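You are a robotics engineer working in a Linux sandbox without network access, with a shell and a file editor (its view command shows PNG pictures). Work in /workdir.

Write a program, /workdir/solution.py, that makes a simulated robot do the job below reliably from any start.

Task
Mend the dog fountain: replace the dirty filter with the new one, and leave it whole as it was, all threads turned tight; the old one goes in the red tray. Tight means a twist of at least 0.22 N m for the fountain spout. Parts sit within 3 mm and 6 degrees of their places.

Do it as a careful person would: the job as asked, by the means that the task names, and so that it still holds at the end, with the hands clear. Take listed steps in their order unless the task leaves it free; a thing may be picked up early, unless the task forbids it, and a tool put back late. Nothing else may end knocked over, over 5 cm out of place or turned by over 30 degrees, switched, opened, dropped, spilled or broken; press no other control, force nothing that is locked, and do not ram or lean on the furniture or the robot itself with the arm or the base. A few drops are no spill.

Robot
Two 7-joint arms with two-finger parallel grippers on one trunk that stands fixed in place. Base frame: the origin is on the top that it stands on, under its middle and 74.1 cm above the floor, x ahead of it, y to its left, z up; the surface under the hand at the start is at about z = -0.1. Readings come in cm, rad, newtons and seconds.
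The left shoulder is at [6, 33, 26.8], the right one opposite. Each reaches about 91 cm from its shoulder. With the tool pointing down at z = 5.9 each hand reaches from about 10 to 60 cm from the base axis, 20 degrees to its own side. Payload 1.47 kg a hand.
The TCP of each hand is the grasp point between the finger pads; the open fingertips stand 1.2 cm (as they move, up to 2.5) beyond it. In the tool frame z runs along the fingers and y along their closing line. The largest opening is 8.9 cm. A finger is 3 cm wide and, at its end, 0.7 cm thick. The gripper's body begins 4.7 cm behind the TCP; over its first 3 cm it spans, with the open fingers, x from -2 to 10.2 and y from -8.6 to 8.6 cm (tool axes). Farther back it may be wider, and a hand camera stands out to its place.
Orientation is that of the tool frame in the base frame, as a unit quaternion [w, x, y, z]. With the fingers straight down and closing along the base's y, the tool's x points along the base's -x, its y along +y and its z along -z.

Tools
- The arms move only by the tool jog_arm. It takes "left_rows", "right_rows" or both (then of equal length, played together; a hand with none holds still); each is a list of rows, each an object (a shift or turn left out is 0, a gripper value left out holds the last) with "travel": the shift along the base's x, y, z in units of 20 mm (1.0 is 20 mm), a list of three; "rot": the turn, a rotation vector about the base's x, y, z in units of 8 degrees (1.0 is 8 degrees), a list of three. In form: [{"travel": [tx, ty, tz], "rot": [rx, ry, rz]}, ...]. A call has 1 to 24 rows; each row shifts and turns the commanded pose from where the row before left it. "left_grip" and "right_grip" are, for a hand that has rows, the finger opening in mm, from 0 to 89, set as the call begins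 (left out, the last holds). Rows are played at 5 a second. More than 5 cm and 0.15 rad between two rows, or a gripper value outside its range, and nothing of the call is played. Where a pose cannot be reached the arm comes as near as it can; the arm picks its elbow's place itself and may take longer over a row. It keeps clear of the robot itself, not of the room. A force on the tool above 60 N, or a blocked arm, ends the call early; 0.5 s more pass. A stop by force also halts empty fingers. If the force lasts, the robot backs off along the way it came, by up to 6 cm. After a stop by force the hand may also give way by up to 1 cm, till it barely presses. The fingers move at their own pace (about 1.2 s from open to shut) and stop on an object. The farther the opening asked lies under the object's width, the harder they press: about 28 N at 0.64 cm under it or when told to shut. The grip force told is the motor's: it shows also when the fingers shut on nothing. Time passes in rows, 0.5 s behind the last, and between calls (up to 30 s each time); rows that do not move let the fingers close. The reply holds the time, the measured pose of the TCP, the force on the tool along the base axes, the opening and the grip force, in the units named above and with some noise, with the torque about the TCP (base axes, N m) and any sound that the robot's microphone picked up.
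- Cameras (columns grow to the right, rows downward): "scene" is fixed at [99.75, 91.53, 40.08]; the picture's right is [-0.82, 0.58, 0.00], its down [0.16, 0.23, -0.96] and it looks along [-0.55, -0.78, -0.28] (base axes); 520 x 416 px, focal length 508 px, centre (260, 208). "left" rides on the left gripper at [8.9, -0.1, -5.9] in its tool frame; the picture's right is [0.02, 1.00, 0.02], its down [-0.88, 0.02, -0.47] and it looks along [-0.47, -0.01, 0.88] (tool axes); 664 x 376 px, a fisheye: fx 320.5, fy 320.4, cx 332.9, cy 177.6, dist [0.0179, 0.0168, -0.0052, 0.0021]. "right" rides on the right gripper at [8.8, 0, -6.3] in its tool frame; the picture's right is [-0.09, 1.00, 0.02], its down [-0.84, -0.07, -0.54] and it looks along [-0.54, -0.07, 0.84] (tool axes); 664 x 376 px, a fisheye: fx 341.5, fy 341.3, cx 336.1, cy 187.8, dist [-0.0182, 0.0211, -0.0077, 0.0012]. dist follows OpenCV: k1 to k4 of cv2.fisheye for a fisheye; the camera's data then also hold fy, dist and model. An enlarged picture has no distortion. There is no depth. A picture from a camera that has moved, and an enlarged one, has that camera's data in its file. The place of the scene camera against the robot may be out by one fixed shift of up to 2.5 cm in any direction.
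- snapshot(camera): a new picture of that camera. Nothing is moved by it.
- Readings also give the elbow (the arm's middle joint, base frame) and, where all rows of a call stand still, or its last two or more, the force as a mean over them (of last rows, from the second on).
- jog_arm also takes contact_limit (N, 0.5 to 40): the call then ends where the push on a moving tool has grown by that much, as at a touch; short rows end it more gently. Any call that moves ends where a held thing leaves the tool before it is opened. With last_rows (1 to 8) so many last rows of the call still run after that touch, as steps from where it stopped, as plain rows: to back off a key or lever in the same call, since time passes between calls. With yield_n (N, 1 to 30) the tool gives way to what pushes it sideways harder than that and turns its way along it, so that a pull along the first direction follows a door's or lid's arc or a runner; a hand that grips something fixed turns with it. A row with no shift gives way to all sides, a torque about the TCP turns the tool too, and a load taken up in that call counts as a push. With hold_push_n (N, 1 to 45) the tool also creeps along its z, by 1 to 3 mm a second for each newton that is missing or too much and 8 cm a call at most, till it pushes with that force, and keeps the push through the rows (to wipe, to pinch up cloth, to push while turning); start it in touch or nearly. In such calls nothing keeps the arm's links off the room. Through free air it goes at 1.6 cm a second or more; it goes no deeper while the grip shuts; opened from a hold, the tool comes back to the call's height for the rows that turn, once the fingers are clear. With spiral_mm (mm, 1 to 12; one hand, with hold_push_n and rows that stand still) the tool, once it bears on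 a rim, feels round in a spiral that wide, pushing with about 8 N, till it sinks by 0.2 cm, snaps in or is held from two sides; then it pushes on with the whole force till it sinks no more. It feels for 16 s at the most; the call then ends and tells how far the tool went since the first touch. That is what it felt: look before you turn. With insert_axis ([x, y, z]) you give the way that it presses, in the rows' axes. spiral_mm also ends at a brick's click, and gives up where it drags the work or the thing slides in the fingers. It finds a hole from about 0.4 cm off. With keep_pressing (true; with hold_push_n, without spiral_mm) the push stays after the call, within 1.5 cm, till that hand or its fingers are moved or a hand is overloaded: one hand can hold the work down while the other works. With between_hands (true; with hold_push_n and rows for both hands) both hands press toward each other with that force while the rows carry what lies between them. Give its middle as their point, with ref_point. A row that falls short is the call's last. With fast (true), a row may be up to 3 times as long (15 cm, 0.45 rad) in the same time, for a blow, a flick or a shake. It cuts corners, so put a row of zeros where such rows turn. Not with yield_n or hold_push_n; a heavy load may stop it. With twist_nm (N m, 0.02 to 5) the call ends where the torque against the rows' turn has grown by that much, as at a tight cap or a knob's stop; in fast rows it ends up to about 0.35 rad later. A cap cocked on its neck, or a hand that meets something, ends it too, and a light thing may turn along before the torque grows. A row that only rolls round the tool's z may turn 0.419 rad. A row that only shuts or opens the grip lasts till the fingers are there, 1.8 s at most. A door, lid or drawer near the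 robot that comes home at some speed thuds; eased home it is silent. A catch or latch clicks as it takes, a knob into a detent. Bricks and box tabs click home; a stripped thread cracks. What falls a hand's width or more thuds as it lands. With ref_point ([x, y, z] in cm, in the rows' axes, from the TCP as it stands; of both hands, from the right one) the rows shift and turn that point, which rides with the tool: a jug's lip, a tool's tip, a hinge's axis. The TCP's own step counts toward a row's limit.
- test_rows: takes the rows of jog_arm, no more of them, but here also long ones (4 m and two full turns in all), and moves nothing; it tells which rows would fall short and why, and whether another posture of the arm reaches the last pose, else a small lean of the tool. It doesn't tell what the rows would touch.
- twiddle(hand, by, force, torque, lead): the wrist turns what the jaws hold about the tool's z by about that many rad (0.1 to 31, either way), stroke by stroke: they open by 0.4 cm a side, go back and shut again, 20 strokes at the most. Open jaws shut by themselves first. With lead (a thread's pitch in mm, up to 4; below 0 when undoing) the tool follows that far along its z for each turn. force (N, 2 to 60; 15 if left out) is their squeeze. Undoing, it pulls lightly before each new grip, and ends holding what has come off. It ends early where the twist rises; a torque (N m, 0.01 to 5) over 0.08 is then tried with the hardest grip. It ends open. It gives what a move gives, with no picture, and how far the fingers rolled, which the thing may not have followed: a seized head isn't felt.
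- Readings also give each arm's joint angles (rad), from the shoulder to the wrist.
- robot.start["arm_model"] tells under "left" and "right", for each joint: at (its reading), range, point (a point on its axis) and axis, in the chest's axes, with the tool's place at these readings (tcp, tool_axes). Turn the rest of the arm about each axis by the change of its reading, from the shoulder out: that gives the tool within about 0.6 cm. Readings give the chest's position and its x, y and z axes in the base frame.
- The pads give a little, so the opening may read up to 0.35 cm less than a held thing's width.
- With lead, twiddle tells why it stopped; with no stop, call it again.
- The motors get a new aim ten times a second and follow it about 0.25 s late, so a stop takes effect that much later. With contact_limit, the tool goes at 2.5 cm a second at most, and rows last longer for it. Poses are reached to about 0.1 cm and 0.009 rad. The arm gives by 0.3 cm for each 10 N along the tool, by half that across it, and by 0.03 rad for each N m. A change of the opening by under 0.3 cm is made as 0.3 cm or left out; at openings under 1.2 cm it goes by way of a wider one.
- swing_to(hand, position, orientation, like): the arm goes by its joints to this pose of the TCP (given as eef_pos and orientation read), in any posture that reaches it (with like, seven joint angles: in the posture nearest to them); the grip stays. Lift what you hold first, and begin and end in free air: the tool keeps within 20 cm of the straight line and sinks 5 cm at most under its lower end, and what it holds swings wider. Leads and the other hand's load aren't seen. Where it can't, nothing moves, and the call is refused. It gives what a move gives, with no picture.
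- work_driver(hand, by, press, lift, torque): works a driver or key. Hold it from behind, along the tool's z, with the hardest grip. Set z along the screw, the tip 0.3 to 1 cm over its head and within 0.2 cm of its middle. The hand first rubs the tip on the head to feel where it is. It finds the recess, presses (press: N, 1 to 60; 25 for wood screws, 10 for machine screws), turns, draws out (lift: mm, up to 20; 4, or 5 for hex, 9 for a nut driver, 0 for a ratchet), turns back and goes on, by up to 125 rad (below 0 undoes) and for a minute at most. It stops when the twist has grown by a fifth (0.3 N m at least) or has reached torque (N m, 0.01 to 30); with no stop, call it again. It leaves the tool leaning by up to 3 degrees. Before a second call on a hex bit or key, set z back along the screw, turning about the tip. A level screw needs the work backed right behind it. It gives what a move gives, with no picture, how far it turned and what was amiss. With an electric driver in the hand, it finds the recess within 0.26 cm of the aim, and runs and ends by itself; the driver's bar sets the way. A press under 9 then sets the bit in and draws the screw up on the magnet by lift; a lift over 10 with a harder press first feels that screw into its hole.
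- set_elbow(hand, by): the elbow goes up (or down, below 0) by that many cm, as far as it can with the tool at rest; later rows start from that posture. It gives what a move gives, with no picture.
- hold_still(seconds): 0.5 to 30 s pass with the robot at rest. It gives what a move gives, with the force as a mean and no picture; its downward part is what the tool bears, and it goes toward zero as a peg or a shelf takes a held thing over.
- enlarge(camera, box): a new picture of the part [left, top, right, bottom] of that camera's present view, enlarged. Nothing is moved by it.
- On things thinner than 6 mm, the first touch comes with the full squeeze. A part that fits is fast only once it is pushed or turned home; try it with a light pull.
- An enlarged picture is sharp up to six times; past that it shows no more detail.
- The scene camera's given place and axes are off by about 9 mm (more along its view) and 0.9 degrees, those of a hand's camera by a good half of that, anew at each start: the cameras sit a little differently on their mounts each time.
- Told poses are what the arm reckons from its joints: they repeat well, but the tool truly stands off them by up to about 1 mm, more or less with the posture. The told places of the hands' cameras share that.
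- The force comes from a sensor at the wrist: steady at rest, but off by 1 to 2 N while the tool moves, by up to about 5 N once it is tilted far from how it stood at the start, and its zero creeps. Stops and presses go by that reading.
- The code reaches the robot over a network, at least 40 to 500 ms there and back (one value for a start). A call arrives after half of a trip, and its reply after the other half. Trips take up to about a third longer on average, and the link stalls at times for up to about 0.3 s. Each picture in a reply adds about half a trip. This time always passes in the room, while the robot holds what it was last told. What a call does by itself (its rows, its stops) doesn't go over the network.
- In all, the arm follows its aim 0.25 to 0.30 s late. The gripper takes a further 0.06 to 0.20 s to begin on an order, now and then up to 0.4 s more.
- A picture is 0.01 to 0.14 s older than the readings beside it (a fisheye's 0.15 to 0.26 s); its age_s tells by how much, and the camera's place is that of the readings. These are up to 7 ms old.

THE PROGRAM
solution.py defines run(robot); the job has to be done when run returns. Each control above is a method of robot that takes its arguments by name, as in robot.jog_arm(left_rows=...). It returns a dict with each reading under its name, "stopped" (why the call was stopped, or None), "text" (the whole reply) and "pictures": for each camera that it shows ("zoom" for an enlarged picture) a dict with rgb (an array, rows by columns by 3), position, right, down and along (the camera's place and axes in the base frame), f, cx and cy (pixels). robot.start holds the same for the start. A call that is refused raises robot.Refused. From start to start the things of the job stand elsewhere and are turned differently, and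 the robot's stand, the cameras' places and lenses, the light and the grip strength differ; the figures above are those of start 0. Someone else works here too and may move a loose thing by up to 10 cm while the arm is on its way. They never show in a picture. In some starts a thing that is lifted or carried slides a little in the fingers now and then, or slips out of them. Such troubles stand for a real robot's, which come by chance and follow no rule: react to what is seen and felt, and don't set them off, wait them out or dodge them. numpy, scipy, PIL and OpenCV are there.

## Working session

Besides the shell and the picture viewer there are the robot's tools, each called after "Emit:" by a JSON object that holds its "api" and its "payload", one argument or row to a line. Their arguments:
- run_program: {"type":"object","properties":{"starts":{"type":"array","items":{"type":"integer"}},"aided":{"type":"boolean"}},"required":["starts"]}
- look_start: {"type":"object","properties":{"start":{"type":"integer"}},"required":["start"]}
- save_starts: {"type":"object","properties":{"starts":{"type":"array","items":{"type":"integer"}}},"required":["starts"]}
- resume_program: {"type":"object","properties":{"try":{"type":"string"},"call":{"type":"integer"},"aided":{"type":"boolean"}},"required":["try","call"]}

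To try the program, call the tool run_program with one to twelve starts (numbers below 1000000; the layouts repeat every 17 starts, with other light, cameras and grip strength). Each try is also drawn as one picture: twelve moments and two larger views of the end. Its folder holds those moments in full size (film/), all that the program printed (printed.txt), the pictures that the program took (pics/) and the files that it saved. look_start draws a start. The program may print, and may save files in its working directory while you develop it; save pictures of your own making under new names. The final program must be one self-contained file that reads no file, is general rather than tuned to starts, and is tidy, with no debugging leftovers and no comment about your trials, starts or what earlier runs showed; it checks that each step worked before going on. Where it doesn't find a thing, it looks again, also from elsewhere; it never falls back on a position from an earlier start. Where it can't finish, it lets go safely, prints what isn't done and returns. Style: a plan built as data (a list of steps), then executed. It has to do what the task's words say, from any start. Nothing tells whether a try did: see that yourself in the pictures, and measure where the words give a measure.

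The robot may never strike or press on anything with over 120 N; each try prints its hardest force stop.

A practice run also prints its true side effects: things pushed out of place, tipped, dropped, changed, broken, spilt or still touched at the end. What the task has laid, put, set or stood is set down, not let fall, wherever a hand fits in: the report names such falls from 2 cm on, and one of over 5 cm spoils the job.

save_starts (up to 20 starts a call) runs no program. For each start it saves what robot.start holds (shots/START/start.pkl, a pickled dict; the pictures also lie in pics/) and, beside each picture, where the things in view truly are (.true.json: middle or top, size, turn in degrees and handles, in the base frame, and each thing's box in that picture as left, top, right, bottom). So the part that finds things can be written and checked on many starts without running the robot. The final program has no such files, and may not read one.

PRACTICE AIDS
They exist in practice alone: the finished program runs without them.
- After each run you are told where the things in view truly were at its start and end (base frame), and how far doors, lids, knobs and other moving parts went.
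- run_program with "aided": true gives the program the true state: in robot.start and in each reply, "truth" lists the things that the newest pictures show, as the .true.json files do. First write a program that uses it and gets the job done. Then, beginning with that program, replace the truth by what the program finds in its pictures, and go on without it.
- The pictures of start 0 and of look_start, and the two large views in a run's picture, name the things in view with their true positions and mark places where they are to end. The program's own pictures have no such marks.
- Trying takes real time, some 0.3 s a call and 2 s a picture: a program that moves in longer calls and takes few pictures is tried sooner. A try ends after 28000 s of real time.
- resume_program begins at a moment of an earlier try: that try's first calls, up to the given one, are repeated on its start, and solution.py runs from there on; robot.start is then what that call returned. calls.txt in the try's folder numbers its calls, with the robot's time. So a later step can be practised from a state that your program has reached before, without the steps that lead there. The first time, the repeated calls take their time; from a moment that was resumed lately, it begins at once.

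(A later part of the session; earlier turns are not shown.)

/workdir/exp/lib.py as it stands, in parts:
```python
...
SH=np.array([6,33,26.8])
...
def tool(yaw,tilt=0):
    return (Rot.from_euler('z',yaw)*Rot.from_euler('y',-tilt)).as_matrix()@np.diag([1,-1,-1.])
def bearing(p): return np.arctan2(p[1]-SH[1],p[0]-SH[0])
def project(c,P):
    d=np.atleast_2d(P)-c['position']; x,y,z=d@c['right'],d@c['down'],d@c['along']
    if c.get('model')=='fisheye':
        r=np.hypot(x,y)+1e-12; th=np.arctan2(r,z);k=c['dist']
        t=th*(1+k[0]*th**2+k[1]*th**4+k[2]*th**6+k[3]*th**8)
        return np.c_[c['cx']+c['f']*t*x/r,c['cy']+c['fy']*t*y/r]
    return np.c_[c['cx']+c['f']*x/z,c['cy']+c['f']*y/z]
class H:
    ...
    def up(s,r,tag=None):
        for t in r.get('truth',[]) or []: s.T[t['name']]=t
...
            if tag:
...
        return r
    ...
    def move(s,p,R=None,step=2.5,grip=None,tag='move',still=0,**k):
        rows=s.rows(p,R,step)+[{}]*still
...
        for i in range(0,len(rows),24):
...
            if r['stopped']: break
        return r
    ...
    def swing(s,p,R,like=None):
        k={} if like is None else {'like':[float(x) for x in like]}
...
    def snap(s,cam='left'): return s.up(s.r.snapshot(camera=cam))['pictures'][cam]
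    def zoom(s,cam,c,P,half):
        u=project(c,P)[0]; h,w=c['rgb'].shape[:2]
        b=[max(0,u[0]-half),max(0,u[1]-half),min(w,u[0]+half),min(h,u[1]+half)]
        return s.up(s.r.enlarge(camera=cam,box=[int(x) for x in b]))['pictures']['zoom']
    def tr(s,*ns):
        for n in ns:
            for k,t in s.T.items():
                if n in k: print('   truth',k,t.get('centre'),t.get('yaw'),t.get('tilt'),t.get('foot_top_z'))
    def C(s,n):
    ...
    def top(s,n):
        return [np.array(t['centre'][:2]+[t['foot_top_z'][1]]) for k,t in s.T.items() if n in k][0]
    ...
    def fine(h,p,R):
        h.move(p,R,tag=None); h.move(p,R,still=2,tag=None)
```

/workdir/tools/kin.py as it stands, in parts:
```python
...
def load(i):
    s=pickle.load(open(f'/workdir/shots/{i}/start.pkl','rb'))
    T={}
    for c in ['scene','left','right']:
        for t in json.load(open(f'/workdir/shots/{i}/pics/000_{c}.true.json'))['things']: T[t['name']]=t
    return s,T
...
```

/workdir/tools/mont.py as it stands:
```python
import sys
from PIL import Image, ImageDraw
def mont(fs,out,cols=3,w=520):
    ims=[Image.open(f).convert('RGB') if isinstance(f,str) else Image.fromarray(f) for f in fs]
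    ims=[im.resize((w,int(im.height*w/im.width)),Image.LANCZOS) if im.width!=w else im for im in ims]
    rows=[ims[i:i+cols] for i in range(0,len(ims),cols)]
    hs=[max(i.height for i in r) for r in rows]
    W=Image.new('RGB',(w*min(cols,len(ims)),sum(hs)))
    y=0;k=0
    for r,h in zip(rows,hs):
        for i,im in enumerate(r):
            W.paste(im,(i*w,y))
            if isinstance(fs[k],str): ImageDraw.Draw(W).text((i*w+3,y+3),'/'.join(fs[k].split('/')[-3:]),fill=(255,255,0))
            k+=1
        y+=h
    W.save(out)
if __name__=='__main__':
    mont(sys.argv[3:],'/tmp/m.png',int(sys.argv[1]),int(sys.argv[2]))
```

```bash
cd /workdir
cat > exp/e10.py <<'E'
def run(robot):
    h=H(robot); g=H(robot,'right'); c0=robot.start['pictures']['left']; R0=h.R; p0=h.p
    def cam():
        c=dict(c0); M=h.R@R0.T
        for k in ('right','down','along'): c[k]=M@c0[k]
        c['position']=h.p+M@(c0['position']-p0); return c
    import builtins
    H.up.__globals__['print']=lambda *a,**k:None
    g.move([g.p[0],g.p[1],42]); a=0.55
    g.swing([32,-17,43],tool(a,0.26)@Rot.from_euler('z',np.pi/2).as_matrix(),[a,-0.5,0,1.7,0,1.3,1.57])
    h.move([h.p[0],h.p[1],38]); S=[]
    b=-0.25; u=np.array([np.cos(b),np.sin(b),0])
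    h.swing(SH+u*42+[0,0,11],tool(b,0.2),[-b,-0.3,0,1.8,0,1.2,0]); S.append(dict(p=h.p,R=h.R,s=h.snap()))
    h.fine(SH+u*68+[0,0,7],tool(b,0.5)); S.append(dict(p=h.p,R=h.R,s=h.snap()))
    T0=dict(h.T)
    sp=h.top('spout'); b=bearing(sp); D=[]
    for (dx,dy,dz,yaw,tilt) in [(-5,0,16,0,20),(0,0,6,-60,0),(0,0,7,30,0),(0,0,6,120,0),(-4,0,6,0,30),(-3,6,13,0,5)]:
        h.move(sp+[dx,dy,dz],tool(b+np.radians(yaw),np.radians(tilt)),still=2)
        z=h.zoom('left',cam(),sp,55)
        D.append(dict(p=h.p,R=h.R,z=z,s=h.snap() if len(D) in (0,2) else None))
    pickle.dump((S,D,T0,h.T),open('cal.pkl','wb'))
E
cat exp/lib.py exp/e10.py > solution.py
```

```text
(no output)
```

Emit:
{"api": "run_program", "payload": {
  "starts": [1,3,4,6,7,8,9,11,12,13,14,17],
  "aided": true
}}

```text
start 1: the program ran to its end; ended at 40 s after 22 calls; force stops 0; side effects: none; picture: runs/015_start1/film.png
truly, at the start (base frame, cm): fountain bowl middle [43.9, 20.5, 6.4], turned 149.0 degrees; new filter middle [72.4, -5.5, 1.9], turned 113.0 degrees; filter cage middle [43.9, 20.5, 6.1], turned 149.0 degrees; drinking dish middle [43.9, 20.5, 9.7], turned 149.0 degrees; fountain spout middle [43.9, 20.5, 12.9], turned 81.0 degrees; dirty filter middle [43.9, 20.5, 5.8], turned 149.0 degrees; fountain scrap top [9.2, 13.8, -0.1], turned -176.0 degrees; dog fountain leaflet middle [33.3, -10.0, 12.8], turned 169.0 degrees
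truly, at the end (base frame, cm): fountain bowl middle [43.9, 20.5, 6.4], turned 149.0 degrees; new filter middle [72.4, -5.5, 1.9], turned 113.0 degrees; filter cage middle [43.9, 20.5, 6.1], turned 149.0 degrees; drinking dish middle [43.9, 20.5, 9.7], turned 149.0 degrees; fountain spout middle [43.9, 20.5, 12.9], turned 81.0 degrees; dirty filter middle [43.9, 20.5, 5.8], turned 149.0 degrees; fountain scrap top [9.2, 13.8, -0.1], turned -176.0 degrees; dog fountain leaflet middle [33.3, -10.0, 12.8], turned 169.0 degrees; red tray middle [9.2, 13.8, 1.3], turned -176.0 degrees; yellow t-shirt middle [41.3, -33.8, 2.7], its own corners (two of the hem, then the upper outer ends) [[42.5, -25.9, -0.3], [41.8, -33.2, -0.3], [30.7, -36.5, -0.4], [50.0, -30.0, -0.4]], the middle of its top edge [37.4, -41.5, 0.0], 20% lying open

start 3: the program ran to its end; ended at 44 s after 22 calls; force stops 0; side effects: none; picture: runs/015_start3/film.png
truly, at the start (base frame, cm): fountain bowl middle [45.9, 24.9, 5.9], turned 132.0 degrees; new filter middle [78.1, -2.7, 1.8], turned -19.0 degrees; filter cage middle [45.9, 24.9, 5.6], turned 132.0 degrees; drinking dish middle [45.9, 24.9, 8.9], turned 132.0 degrees; fountain spout middle [45.9, 24.9, 11.7], turned 6.0 degrees; dirty filter middle [45.9, 24.9, 5.3], turned 132.0 degrees; fountain scrap top [10.3, 13.0, 0.0], turned 167.0 degrees; dog fountain leaflet middle [43.6, -15.2, 12.9], turned 169.0 degrees
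truly, at the end (base frame, cm): fountain bowl middle [45.9, 24.9, 5.9], turned 132.0 degrees; new filter middle [78.1, -2.7, 1.8], turned -19.0 degrees; filter cage middle [45.9, 24.9, 5.6], turned 132.0 degrees; drinking dish middle [45.9, 24.9, 8.9], turned 132.0 degrees; fountain spout middle [45.9, 24.9, 11.7], turned 6.0 degrees; dirty filter middle [45.9, 24.9, 5.3], turned 132.0 degrees; fountain scrap top [10.3, 13.0, 0.0], turned 167.0 degrees; dog fountain leaflet middle [43.6, -15.2, 12.9], turned 169.0 degrees

start 4: the program ran to its end; ended at 40 s after 22 calls; force stops 0; side effects: none; picture: runs/015_start4/film.png
truly, at the start (base frame, cm): fountain bowl middle [49.5, 21.1, 5.8], turned 172.0 degrees; new filter middle [83.9, 10.2, 1.3], turned 125.0 degrees; filter cage middle [49.5, 21.1, 5.5], turned 172.0 degrees; drinking dish middle [49.5, 21.1, 9.1], turned 172.0 degrees; fountain spout middle [49.5, 21.1, 12.1], turned 43.0 degrees; dirty filter middle [49.5, 21.1, 5.2], turned 172.0 degrees; fountain scrap top [27.9, 15.0, -0.5], turned -151.0 degrees; dog fountain leaflet middle [49.1, -9.4, 12.3], turned 173.0 degrees; red tray middle [27.9, 15.0, 0.9], turned -151.0 degrees; yellow t-shirt middle [53.2, -32.0, 2.2], its own corners (two of the hem, then the upper outer ends) [[53.9, -24.1, -0.8], [53.7, -31.4, -0.8], [42.7, -35.4, -0.8], [61.6, -27.7, -0.8]], the middle of its top edge [49.7, -39.9, -0.4], 20% lying open
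truly, at the end (base frame, cm): fountain bowl middle [49.5, 21.1, 5.8], turned 172.0 degrees; new filter middle [83.9, 10.2, 1.3], turned 125.0 degrees; filter cage middle [49.5, 21.1, 5.5], turned 172.0 degrees; drinking dish middle [49.5, 21.1, 9.1], turned 172.0 degrees; fountain spout middle [49.5, 21.1, 12.1], turned 43.0 degrees; dirty filter middle [49.5, 21.1, 5.2], turned 172.0 degrees; fountain scrap top [27.9, 15.0, -0.5], turned -151.0 degrees; red tray middle [27.9, 15.0, 0.9], turned -151.0 degrees; dog fountain leaflet middle [49.1, -9.4, 12.3], turned 173.0 degrees

start 6: the program ran to its end; ended at 42 s after 22 calls; force stops 0; side effects: none; picture: runs/015_start6/film.png
truly, at the start (base frame, cm): fountain bowl middle [49.9, 18.2, 6.8], turned 130.0 degrees; new filter middle [86.8, 1.9, 2.2], turned 102.0 degrees; filter cage middle [49.9, 18.2, 6.4], turned 130.0 degrees; drinking dish middle [49.9, 18.2, 10.1], turned 130.0 degrees; fountain spout middle [49.9, 18.2, 13.0], turned 130.0 degrees; dirty filter middle [49.9, 18.2, 6.1], turned 130.0 degrees; fountain scrap top [14.1, 11.0, 0.4], turned 172.0 degrees; dog fountain leaflet middle [52.0, -12.7, 13.2], turned 177.0 degrees
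truly, at the end (base frame, cm): fountain bowl middle [49.9, 18.2, 6.8], turned 130.0 degrees; new filter middle [86.8, 1.9, 2.2], turned 102.0 degrees; filter cage middle [49.9, 18.2, 6.4], turned 130.0 degrees; drinking dish middle [49.9, 18.2, 10.1], turned 130.0 degrees; fountain spout middle [49.9, 18.2, 13.0], turned 130.0 degrees; dirty filter middle [49.9, 18.2, 6.1], turned 130.0 degrees; fountain scrap top [14.1, 11.0, 0.4], turned 172.0 degrees; dog fountain leaflet middle [52.0, -12.7, 13.2], turned 177.0 degrees; red tray middle [14.1, 11.0, 1.8], turned 172.0 degrees

start 7: the program ran to its end; ended at 46 s after 22 calls; force stops 0; side effects: none; picture: runs/015_start7/film.png
truly, at the start (base frame, cm): fountain bowl middle [51.1, 14.8, 5.6], turned 137.0 degrees; new filter middle [78.1, 2.8, 1.7], turned -60.0 degrees; filter cage middle [51.1, 14.8, 5.3], turned 137.0 degrees; drinking dish middle [51.1, 14.8, 8.5], turned 137.0 degrees; fountain spout middle [51.1, 14.8, 11.2], turned 64.0 degrees; dirty filter middle [51.1, 14.8, 5.0], turned 137.0 degrees; fountain scrap top [16.8, 18.2, 0.0], turned -174.0 degrees; dog fountain leaflet middle [32.9, -13.8, 12.9], turned 168.0 degrees; red tray middle [16.8, 18.2, 1.3], turned -174.0 degrees
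truly, at the end (base frame, cm): fountain bowl middle [51.1, 14.8, 5.6], turned 137.0 degrees; new filter middle [78.1, 2.8, 1.7], turned -60.0 degrees; filter cage middle [51.1, 14.8, 5.3], turned 137.0 degrees; drinking dish middle [51.1, 14.8, 8.5], turned 137.0 degrees; fountain spout middle [51.1, 14.8, 11.2], turned 64.0 degrees; dirty filter middle [51.1, 14.8, 5.0], turned 137.0 degrees; fountain scrap top [16.8, 18.2, 0.0], turned -174.0 degrees; dog fountain leaflet middle [32.9, -13.8, 12.9], turned 168.0 degrees; red tray middle [16.8, 18.2, 1.3], turned -174.0 degrees

start 8: the program ran to its end; ended at 37 s after 22 calls; force stops 0; side effects: none; picture: runs/015_start8/film.png
truly, at the start (base frame, cm): fountain bowl middle [47.4, 16.2, 5.4], turned -163.0 degrees; new filter middle [89.8, 10.8, 1.5], turned -14.0 degrees; filter cage middle [47.4, 16.2, 5.1], turned -163.0 degrees; drinking dish middle [47.4, 16.2, 8.3], turned -163.0 degrees; fountain spout middle [47.4, 16.2, 10.8], turned -163.0 degrees; dirty filter middle [47.4, 16.2, 4.8], turned -163.0 degrees; fountain scrap top [21.4, 5.8, -0.2], turned 154.0 degrees; dog fountain leaflet middle [55.6, -10.4, 12.7], turned -179.0 degrees; red tray middle [21.4, 5.8, 1.2], turned 154.0 degrees
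truly, at the end (base frame, cm): fountain bowl middle [47.4, 16.2, 5.4], turned -163.0 degrees; new filter middle [89.8, 10.8, 1.5], turned -14.0 degrees; filter cage middle [47.4, 16.2, 5.1], turned -163.0 degrees; drinking dish middle [47.4, 16.2, 8.3], turned -163.0 degrees; fountain spout middle [47.4, 16.2, 10.8], turned -163.0 degrees; dirty filter middle [47.4, 16.2, 4.8], turned -163.0 degrees; fountain scrap top [21.4, 5.8, -0.2], turned 154.0 degrees; red tray middle [21.4, 5.8, 1.2], turned 154.0 degrees; dog fountain leaflet middle [55.6, -10.4, 12.7], turned -179.0 degrees

start 9: the program ran to its end; ended at 45 s after 22 calls; force stops 0; side effects: none; picture: runs/015_start9/film.png
truly, at the start (base frame, cm): fountain bowl middle [49.3, 14.8, 6.9], turned 146.0 degrees; new filter middle [85.0, -1.6, 2.3], turned 176.0 degrees; filter cage middle [49.3, 14.8, 6.6], turned 146.0 degrees; drinking dish middle [49.3, 14.8, 10.2], turned 146.0 degrees; fountain spout middle [49.3, 14.8, 13.3], turned -113.0 degrees; dirty filter middle [49.3, 14.8, 6.2], turned 146.0 degrees; fountain scrap top [17.0, 7.6, 0.3], turned 170.0 degrees; dog fountain leaflet middle [49.0, -18.9, 13.2], turned 166.0 degrees; red tray middle [17.0, 7.6, 1.7], turned 170.0 degrees
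truly, at the end (base frame, cm): fountain bowl middle [49.3, 14.8, 6.9], turned 146.0 degrees; new filter middle [85.0, -1.6, 2.3], turned 176.0 degrees; filter cage middle [49.3, 14.8, 6.6], turned 146.0 degrees; drinking dish middle [49.3, 14.8, 10.2], turned 146.0 degrees; fountain spout middle [49.3, 14.8, 13.3], turned -113.0 degrees; dirty filter middle [49.3, 14.8, 6.2], turned 146.0 degrees; fountain scrap top [17.0, 7.6, 0.3], turned 170.0 degrees; dog fountain leaflet middle [49.0, -18.9, 13.2], turned 166.0 degrees; red tray middle [17.0, 7.6, 1.7], turned 170.0 degrees

start 11: the program ran to its end; ended at 41 s after 22 calls; force stops 0; side effects: none; picture: runs/015_start11/film.png
truly, at the start (base frame, cm): fountain bowl middle [48.8, 27.8, 6.0], turned -173.0 degrees; new filter middle [77.4, 28.4, 1.9], turned 72.0 degrees; filter cage middle [48.8, 27.8, 5.7], turned -173.0 degrees; drinking dish middle [48.8, 27.8, 8.9], turned -173.0 degrees; fountain spout middle [48.8, 27.8, 11.6], turned -81.0 degrees; dirty filter middle [48.8, 27.8, 5.4], turned -173.0 degrees; fountain scrap top [17.5, 12.4, 0.3], turned -164.0 degrees; dog fountain leaflet middle [52.4, -0.7, 13.1], turned -167.0 degrees; red tray middle [17.5, 12.4, 1.7], turned -164.0 degrees
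truly, at the end (base frame, cm): fountain bowl middle [48.8, 27.8, 6.0], turned -173.0 degrees; new filter middle [77.4, 28.4, 1.9], turned 72.0 degrees; filter cage middle [48.8, 27.8, 5.7], turned -173.0 degrees; drinking dish middle [48.8, 27.8, 8.9], turned -173.0 degrees; fountain spout middle [48.8, 27.8, 11.6], turned -81.0 degrees; dirty filter middle [48.8, 27.8, 5.4], turned -173.0 degrees; fountain scrap top [17.5, 12.4, 0.3], turned -164.0 degrees; dog fountain leaflet middle [52.4, -0.7, 13.1], turned -167.0 degrees; red tray middle [17.5, 12.4, 1.7], turned -164.0 degrees

start 12: the program ran to its end; ended at 42 s after 22 calls; force stops 0; side effects: none; picture: runs/015_start12/film.png
truly, at the start (base frame, cm): fountain bowl middle [54.5, 16.4, 6.4], turned 168.0 degrees; new filter middle [88.5, 5.5, 1.9], turned 30.0 degrees; filter cage middle [54.5, 16.4, 6.1], turned 168.0 degrees; drinking dish middle [54.5, 16.4, 9.7], turned 168.0 degrees; fountain spout middle [54.5, 16.4, 12.8], turned 108.0 degrees; dirty filter middle [54.5, 16.4, 5.8], turned 168.0 degrees; fountain scrap top [20.3, 7.5, 0.0], turned 162.0 degrees; dog fountain leaflet middle [55.5, -8.5, 12.9], turned 176.0 degrees; red tray middle [20.3, 7.5, 1.3], turned 162.0 degrees; yellow t-shirt middle [59.5, -34.2, 2.8], its own corners (two of the hem, then the upper outer ends) [[59.6, -26.3, -0.3], [60.0, -33.5, -0.3], [49.4, -38.5, -0.3], [67.5, -29.2, -0.3]], the middle of its top edge [56.8, -42.4, 0.1], 20% lying open
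truly, at the end (base frame, cm): fountain bowl middle [54.5, 16.4, 6.4], turned 168.0 degrees; new filter middle [88.5, 5.5, 1.9], turned 30.0 degrees; filter cage middle [54.5, 16.4, 6.1], turned 168.0 degrees; drinking dish middle [54.5, 16.4, 9.7], turned 168.0 degrees; fountain spout middle [54.5, 16.4, 12.8], turned 108.0 degrees; dirty filter middle [54.5, 16.4, 5.8], turned 168.0 degrees; fountain scrap top [20.3, 7.5, 0.0], turned 162.0 degrees; dog fountain leaflet middle [55.5, -8.5, 12.9], turned 176.0 degrees; red tray middle [20.3, 7.5, 1.3], turned 162.0 degrees

start 13: the program ran to its end; ended at 39 s after 22 calls; force stops 0; side effects: none; picture: runs/015_start13/film.png
truly, at the start (base frame, cm): fountain bowl middle [53.5, 14.8, 5.8], turned 173.0 degrees; new filter middle [86.9, -4.5, 1.8], turned 41.0 degrees; filter cage middle [53.5, 14.8, 5.5], turned 173.0 degrees; drinking dish middle [53.5, 14.8, 8.7], turned 173.0 degrees; fountain spout middle [53.5, 14.8, 11.3], turned -102.0 degrees; dirty filter middle [53.5, 14.8, 5.2], turned 173.0 degrees; fountain scrap top [19.8, 13.8, 0.2], turned 151.0 degrees; dog fountain leaflet middle [52.8, -12.4, 13.0], turned 173.0 degrees
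truly, at the end (base frame, cm): fountain bowl middle [53.5, 14.8, 5.8], turned 173.0 degrees; new filter middle [86.9, -4.5, 1.8], turned 41.0 degrees; filter cage middle [53.5, 14.8, 5.5], turned 173.0 degrees; drinking dish middle [53.5, 14.8, 8.7], turned 173.0 degrees; fountain spout middle [53.5, 14.8, 11.3], turned -102.0 degrees; dirty filter middle [53.5, 14.8, 5.2], turned 173.0 degrees; fountain scrap top [19.8, 13.8, 0.2], turned 151.0 degrees; dog fountain leaflet middle [52.8, -12.4, 13.0], turned 173.0 degrees; red tray middle [19.8, 13.8, 1.5], turned 151.0 degrees

start 14: the program ran to its end; ended at 43 s after 22 calls; force stops 0; side effects: none; picture: runs/015_start14/film.png
truly, at the start (base frame, cm): fountain bowl middle [42.2, 23.9, 5.0], turned 173.0 degrees; new filter middle [73.8, 26.7, 1.1], turned 76.0 degrees; filter cage middle [42.2, 23.9, 4.8], turned 173.0 degrees; drinking dish middle [42.2, 23.9, 7.9], turned 173.0 degrees; fountain spout middle [42.2, 23.9, 10.6], turned -40.0 degrees; dirty filter middle [42.2, 23.9, 4.5], turned 173.0 degrees; fountain scrap top [10.6, 16.4, -0.6], turned -150.0 degrees; dog fountain leaflet middle [47.7, -1.8, 12.3], turned -171.0 degrees; yellow t-shirt middle [58.2, -23.1, 2.2], its own corners (two of the hem, then the upper outer ends) [[56.4, -15.4, -0.8], [58.5, -22.4, -0.8], [49.4, -29.7, -0.9], [64.8, -16.4, -0.9]], the middle of its top edge [57.4, -31.7, -0.5], 20% lying open
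truly, at the end (base frame, cm): fountain bowl middle [42.2, 23.9, 5.0], turned 173.0 degrees; new filter middle [73.8, 26.7, 1.1], turned 76.0 degrees; filter cage middle [42.2, 23.9, 4.8], turned 173.0 degrees; drinking dish middle [42.2, 23.9, 7.9], turned 173.0 degrees; fountain spout middle [42.2, 23.9, 10.6], turned -40.0 degrees; dirty filter middle [42.2, 23.9, 4.5], turned 173.0 degrees; fountain scrap top [10.6, 16.4, -0.6], turned -150.0 degrees; dog fountain leaflet middle [47.7, -1.8, 12.3], turned -171.0 degrees; red tray middle [10.6, 16.4, 0.8], turned -150.0 degrees

start 17: the program ran to its end; ended at 41 s after 22 calls; force stops 0; side effects: none; picture: runs/015_start17/film.png
truly, at the start (base frame, cm): fountain bowl middle [57.9, 28.3, 5.9], turned -166.0 degrees; new filter middle [83.3, 19.3, 2.0], turned -120.0 degrees; filter cage middle [57.9, 28.3, 5.7], turned -166.0 degrees; drinking dish middle [57.9, 28.3, 8.9], turned -166.0 degrees; fountain spout middle [57.9, 28.3, 11.7], turned -113.0 degrees; dirty filter middle [57.9, 28.3, 5.4], turned -166.0 degrees; fountain scrap top [17.2, 13.4, 0.3], turned -168.0 degrees; dog fountain leaflet middle [54.2, 1.8, 13.2], turned -171.0 degrees; yellow t-shirt middle [61.4, -24.2, 3.1], its own corners (two of the hem, then the upper outer ends) [[60.5, -16.3, 0.1], [61.8, -23.5, 0.1], [51.9, -29.7, 0.0], [68.8, -18.3, 0.0]], the middle of its top edge [59.7, -32.7, 0.4], 20% lying open
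truly, at the end (base frame, cm): fountain bowl middle [57.9, 28.3, 5.9], turned -166.0 degrees; new filter middle [83.3, 19.3, 2.0], turned -120.0 degrees; filter cage middle [57.9, 28.3, 5.7], turned -166.0 degrees; drinking dish middle [57.9, 28.3, 8.9], turned -166.0 degrees; fountain spout middle [57.9, 28.3, 11.7], turned -113.0 degrees; dirty filter middle [57.9, 28.3, 5.4], turned -166.0 degrees; fountain scrap top [17.2, 13.4, 0.3], turned -168.0 degrees; dog fountain leaflet middle [54.2, 1.8, 13.2], turned -171.0 degrees
```

```bash
cd /workdir; cat > /tmp/o.py <<'E'
import sys; sys.path[:0]=['/workdir/exp','/workdir/tools']
from lib import *
from mont import mont
ims=[]
for st in [1, 3, 4, 6, 7, 8, 9, 11, 12, 13, 14, 17]:
    S,D,T0,T=pickle.load(open(f'runs/015_start{st}/cal.pkl','rb'))
    z=T['fountain bowl']['foot_top_z'][0]
    X,Y=np.meshgrid(np.arange(0,110,0.2),np.arange(55,-25,-0.2))
    P=np.c_[X.ravel(),Y.ravel(),np.full(X.size,z)]; o=np.zeros(X.shape+(3,),np.uint8)
    for k,s in enumerate(S[::-1]):
        u=project(s['s'],P).astype(np.float32).reshape(X.shape+(2,))
        im=cv2.remap(s['s']['rgb'],u,None,cv2.INTER_LINEAR); m=(u[...,1]>1)&(u[...,1]<374); o[m]=im[m]
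    cv2.putText(o,str(st),(5,25),0,0.8,(255,255,0),2)
    cv2.circle(o,(30,110),int(84*5),(255,0,255),1)
    ims.append(o); g=T0.get('green parts tray'); print(st,g and (g['centre'],g['size'],g['yaw']))
mont(ims,'/tmp/m.png',3,550)
E
python3 /tmp/o.py
```

```text
1 ([78.2, -3.5, 0.1], [24.8, 26.7, 1.2], 171.0)
3 ([84.2, -2.9, 0.2], [25.0, 27.0, 1.2], 164.0)
4 ([89.3, 7.4, -0.4], [23.7, 25.6, 1.1], 161.0)
6 ([90.0, 2.8, 0.5], [24.0, 25.9, 1.1], 177.0)
7 ([83.2, -0.8, 0.2], [23.6, 25.5, 1.1], 166.0)
8 ([95.3, 11.7, 0.0], [23.7, 25.6, 1.1], 172.0)
9 ([91.4, -3.0, 0.5], [23.3, 25.2, 1.1], 170.0)
11 ([83.8, 27.2, 0.4], [23.9, 25.8, 1.1], -178.0)
12 ([92.2, 8.1, 0.2], [23.4, 25.2, 1.1], -176.0)
13 ([93.5, -3.1, 0.3], [24.3, 26.2, 1.2], 176.0)
14 ([80.1, 29.9, -0.4], [24.4, 26.4, 1.2], -165.0)
17 ([89.5, 17.2, 0.5], [24.0, 25.9, 1.2], -177.0)
```

View /tmp/m.png

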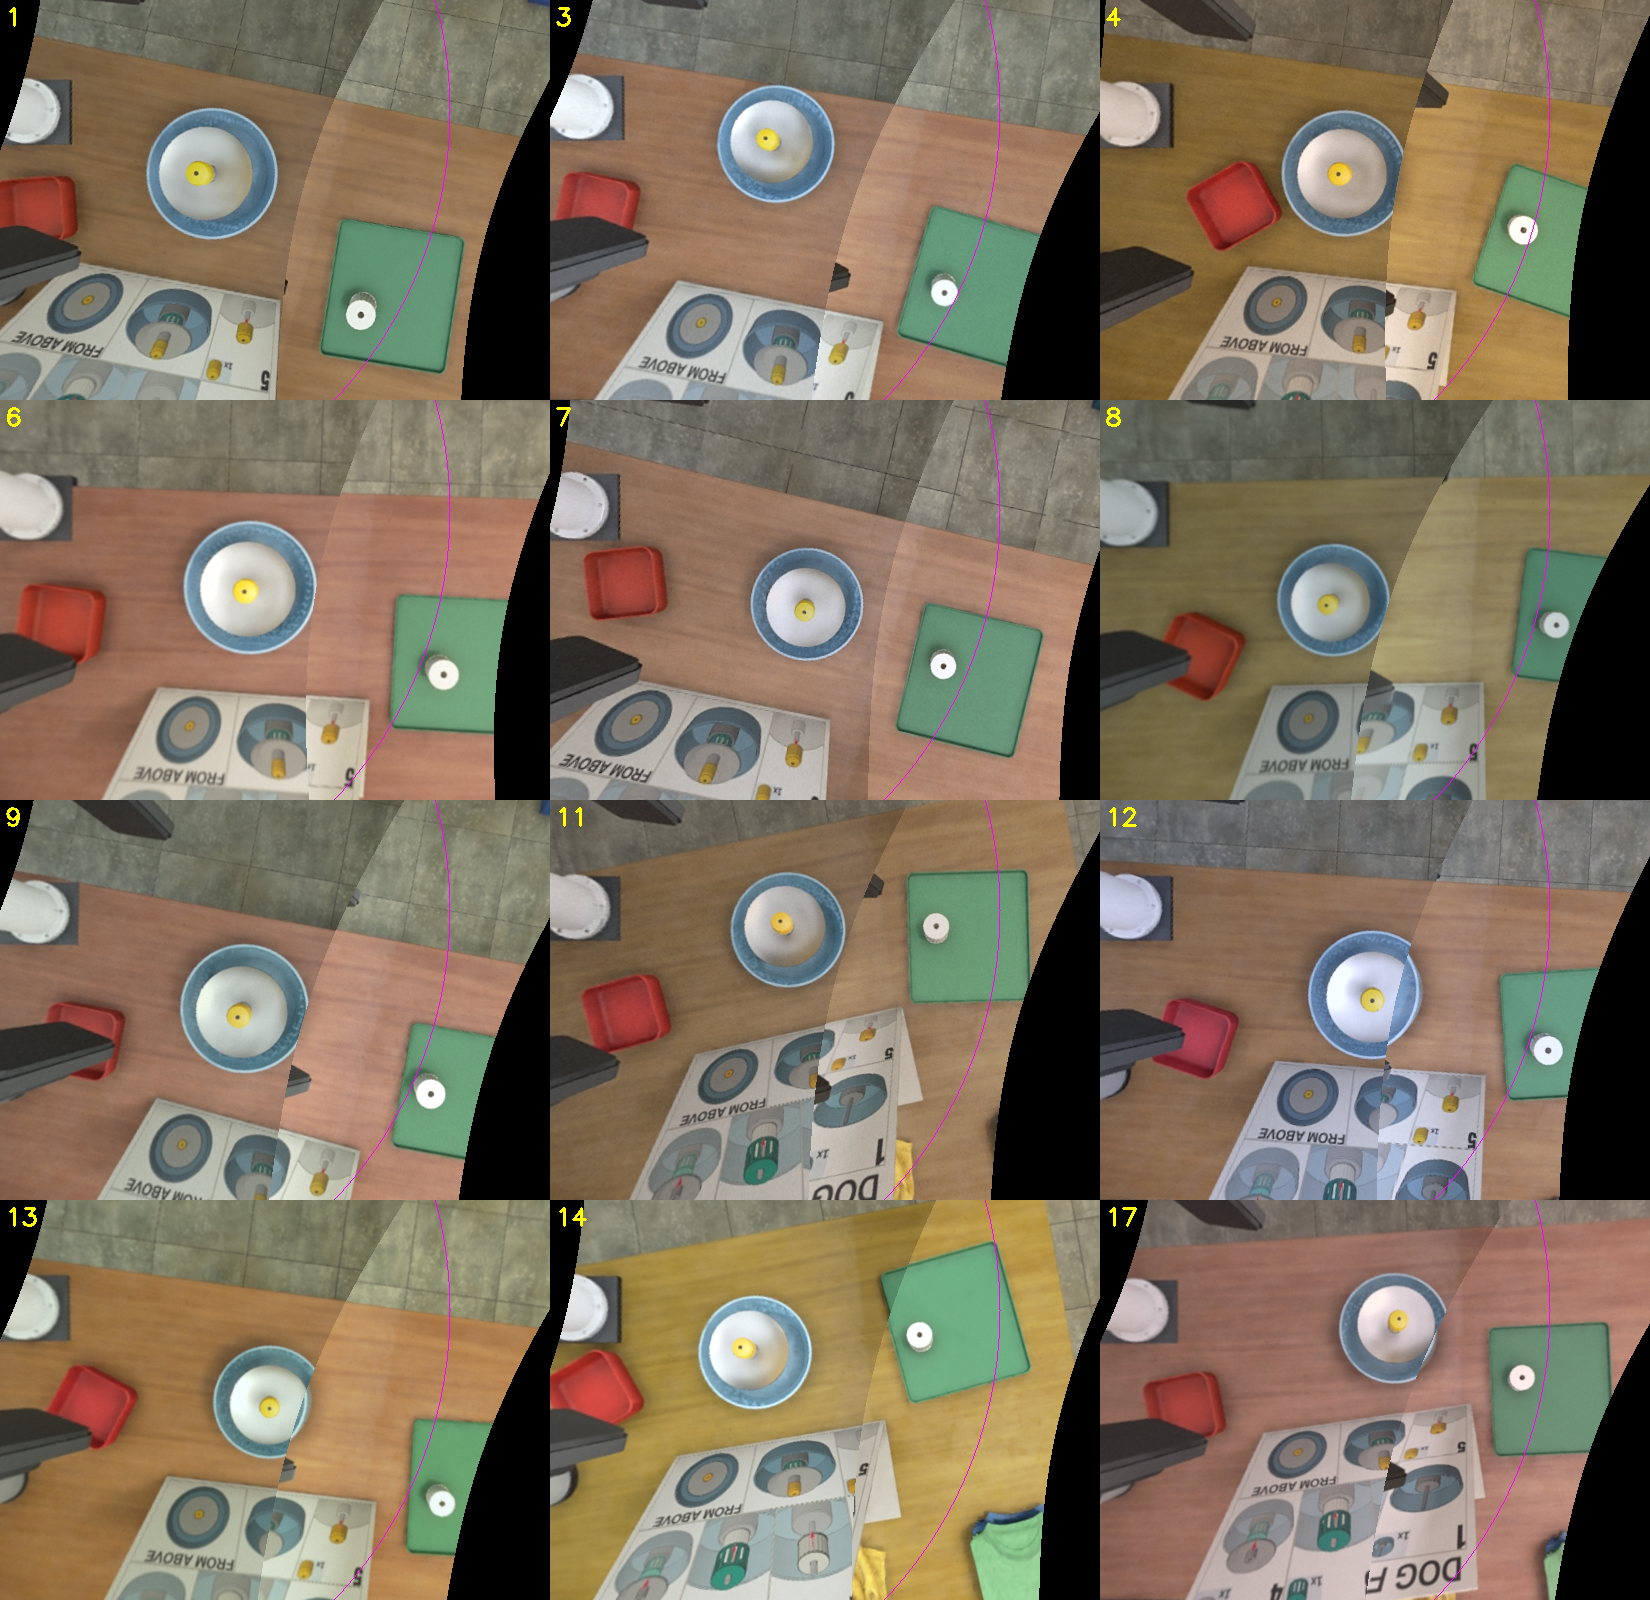

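```bash
cd /workdir && ls && cat exp/lib.py && ls exp tools runs && cat tools/kin.py tools/mont.py
```

```text
exp
pics
runs
shots
solution.py
start0
tools
import numpy as np, cv2, pickle
from scipy.spatial.transform import Rotation as Rot
np.set_printoptions(precision=2,suppress=True,linewidth=200)
SH=np.array([6,33,26.8])
def Rq(q): return Rot.from_quat([q[1],q[2],q[3],q[0]]).as_matrix()
def qR(R):
    x,y,z,w=Rot.from_matrix(R).as_quat(); return [float(w),float(x),float(y),float(z)]
def tool(yaw,tilt=0):
    return (Rot.from_euler('z',yaw)*Rot.from_euler('y',-tilt)).as_matrix()@np.diag([1,-1,-1.])
def bearing(p): return np.arctan2(p[1]-SH[1],p[0]-SH[0])
def project(c,P):
    d=np.atleast_2d(P)-c['position']; x,y,z=d@c['right'],d@c['down'],d@c['along']
    if c.get('model')=='fisheye':
        r=np.hypot(x,y)+1e-12; th=np.arctan2(r,z);k=c['dist']
        t=th*(1+k[0]*th**2+k[1]*th**4+k[2]*th**6+k[3]*th**8)
        return np.c_[c['cx']+c['f']*t*x/r,c['cy']+c['fy']*t*y/r]
    return np.c_[c['cx']+c['f']*x/z,c['cy']+c['f']*y/z]
class H:
    def __init__(s,robot,n='left'):
        s.n=n; s.r=robot; s.T={}; s.st={}
        s.up(robot.start)
        if s.n+'_eef_pos' not in s.st: s.up(robot.hold_still(seconds=0.5))
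    def up(s,r,tag=None):
        for t in r.get('truth',[]) or []: s.T[t['name']]=t
        if s.n+'_eef_pos' in r:
            s.st=r; s.p=np.array(r[s.n+'_eef_pos']); s.R=Rq(r[s.n+'_orientation'])
            if tag:
                extra={k:str(v)[:110] for k,v in r.items() if not k.startswith(('stopped in','left_','right_','chest','left joints')) and k not in('text','truth','pictures','time') and v is not None}
                print(tag,'t',r['time'],s.p,'F',r[s.n+'_wrist_force'],'M',r[s.n+'_moment'],'w',r[s.n+'_width'],r[s.n+'_grasp_force'],'q',np.array(r[s.n+'_joint angles']),extra or '')
        return r
    def rows(s,p,R,step=2.5,rstep=0.12):
        d=np.array(p,float)-s.p; w=Rot.from_matrix(R@s.R.T).as_rotvec() if R is not None else np.zeros(3)
        n=int(max(1,np.ceil(np.linalg.norm(d)/step),np.ceil(np.linalg.norm(w)/rstep)))
        return [{'travel':(d/n/2).tolist(),'rot':(np.degrees(w)/n/8).tolist()}]*n
    def move(s,p,R=None,step=2.5,grip=None,tag='move',still=0,**k):
        rows=s.rows(p,R,step)+[{}]*still
        if grip is not None: k[s.n+'_grip']=float(grip)
        for i in range(0,len(rows),24):
            r=s.up(s.r.jog_arm(**{s.n+'_rows':rows[i:i+24]},**k),tag)
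            if r['stopped']: break
        return r
    def grip(s,mm,n=1): return s.up(s.r.jog_arm(**{s.n+'_rows':[{}]*n,s.n+'_grip':float(mm)}),'grip')
    def swing(s,p,R,like=None):
        k={} if like is None else {'like':[float(x) for x in like]}
        return s.up(s.r.swing_to(hand=s.n,position=[float(x) for x in p],orientation=qR(R),**k),'swing')
    def snap(s,cam='left'): return s.up(s.r.snapshot(camera=cam))['pictures'][cam]
    def zoom(s,cam,c,P,half):
        u=project(c,P)[0]; h,w=c['rgb'].shape[:2]
        b=[max(0,u[0]-half),max(0,u[1]-half),min(w,u[0]+half),min(h,u[1]+half)]
        return s.up(s.r.enlarge(camera=cam,box=[int(x) for x in b]))['pictures']['zoom']
    def tr(s,*ns):
        for n in ns:
            for k,t in s.T.items():
                if n in k: print('   truth',k,t.get('centre'),t.get('yaw'),t.get('tilt'),t.get('foot_top_z'))
    def C(s,n):
        return [np.array(t['centre']) for k,t in s.T.items() if n in k][0]
    def top(s,n):
        return [np.array(t['centre'][:2]+[t['foot_top_z'][1]]) for k,t in s.T.items() if n in k][0]
    def profile(s,xy,dzs,R,name,lim=30):
        out=[]; z=s.p[2]
        for dz in dzs:
            r=s.up(s.r.jog_arm(left_rows=[{'travel':[0,0,dz/2]},{},{}]))
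            F=r.get(s.n+'_mean force',r[s.n+'_wrist_force'])
            out.append(f"{s.p[2]:.2f}:({F[0]:.1f},{F[1]:.1f},{F[2]:.1f})"+(' '+str(r['sound']) if r.get('sound') else '')+''.join(f' {k}={v}' for k,v in r.items() if 'hear' in k or 'micro' in k))
            if abs(F[2])>lim: break
        print(name,' '.join(out))
    def fine(h,p,R):
        h.move(p,R,tag=None); h.move(p,R,still=2,tag=None)
exp:
e1.py
e10.py
e2.py
e3.py
e4.py
e5.py
e6.py
e7.py
e8.py
e9.py
lib.py

runs:
002_start0
004_start0
005_start0
006_start0
007_start0
008_start0
009_start0
010_start0
011_start0
012_start0
012_start6
013_start8
014_start2
014_start5
014_start6
015_start1
015_start11
015_start12
015_start13
015_start14
015_start17
015_start3
015_start4
015_start6
015_start7
015_start8
015_start9

tools:
kin.py
mont.py
import numpy as np, pickle, json
from scipy.spatial.transform import Rotation as Rot
from scipy.optimize import least_squares
def load(i):
    s=pickle.load(open(f'/workdir/shots/{i}/start.pkl','rb'))
    T={}
    for c in ['scene','left','right']:
        for t in json.load(open(f'/workdir/shots/{i}/pics/000_{c}.true.json'))['things']: T[t['name']]=t
    return s,T
class Arm:
    def __init__(s,start,hand):
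        m=start['arm_model'][hand]
        s.at=np.array(m['at']);s.rng=np.array(m['range']);s.pt=np.array(m['point']);s.ax=np.array(m['axis'])
        s.ax/=np.linalg.norm(s.ax,axis=1)[:,None]
        s.tcp=np.array(m['tcp']);s.R=np.array(m['tool_axes']).T
        s.c=np.array(start['chest position'])
    def fk(s,q,pts=False):
        R=np.eye(3);t=np.zeros(3);P=[]
        for i in range(7):
            Ri=Rot.from_rotvec(s.ax[i]*(q[i]-s.at[i])).as_matrix()
            P.append(R@s.pt[i]+t+s.c)
            t=t+R@(s.pt[i]-Ri@s.pt[i]);R=R@Ri
        if pts: return np.array(P)
        return R@s.tcp+t+s.c,R@s.R
    def ik(s,p,R,q0):
        def f(q):
            a,b=s.fk(q)
            return np.r_[a-p,30*Rot.from_matrix(b@R.T).as_rotvec(),0.01*(q-q0)]
        r=least_squares(f,q0,bounds=(s.rng[:,0],s.rng[:,1]))
        return r.x,np.linalg.norm(r.fun[:6])
import sys
from PIL import Image, ImageDraw
def mont(fs,out,cols=3,w=520):
    ims=[Image.open(f).convert('RGB') if isinstance(f,str) else Image.fromarray(f) for f in fs]
    ims=[im.resize((w,int(im.height*w/im.width)),Image.LANCZOS) if im.width!=w else im for im in ims]
    rows=[ims[i:i+cols] for i in range(0,len(ims),cols)]
    hs=[max(i.height for i in r) for r in rows]
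    W=Image.new('RGB',(w*min(cols,len(ims)),sum(hs)))
    y=0;k=0
    for r,h in zip(rows,hs):
        for i,im in enumerate(r):
            W.paste(im,(i*w,y))
            if isinstance(fs[k],str): ImageDraw.Draw(W).text((i*w+3,y+3),'/'.join(fs[k].split('/')[-3:]),fill=(255,255,0))
            k+=1
        y+=h
    W.save(out)
if __name__=='__main__':
    mont(sys.argv[3:],'/tmp/m.png',int(sys.argv[1]),int(sys.argv[2]))
```

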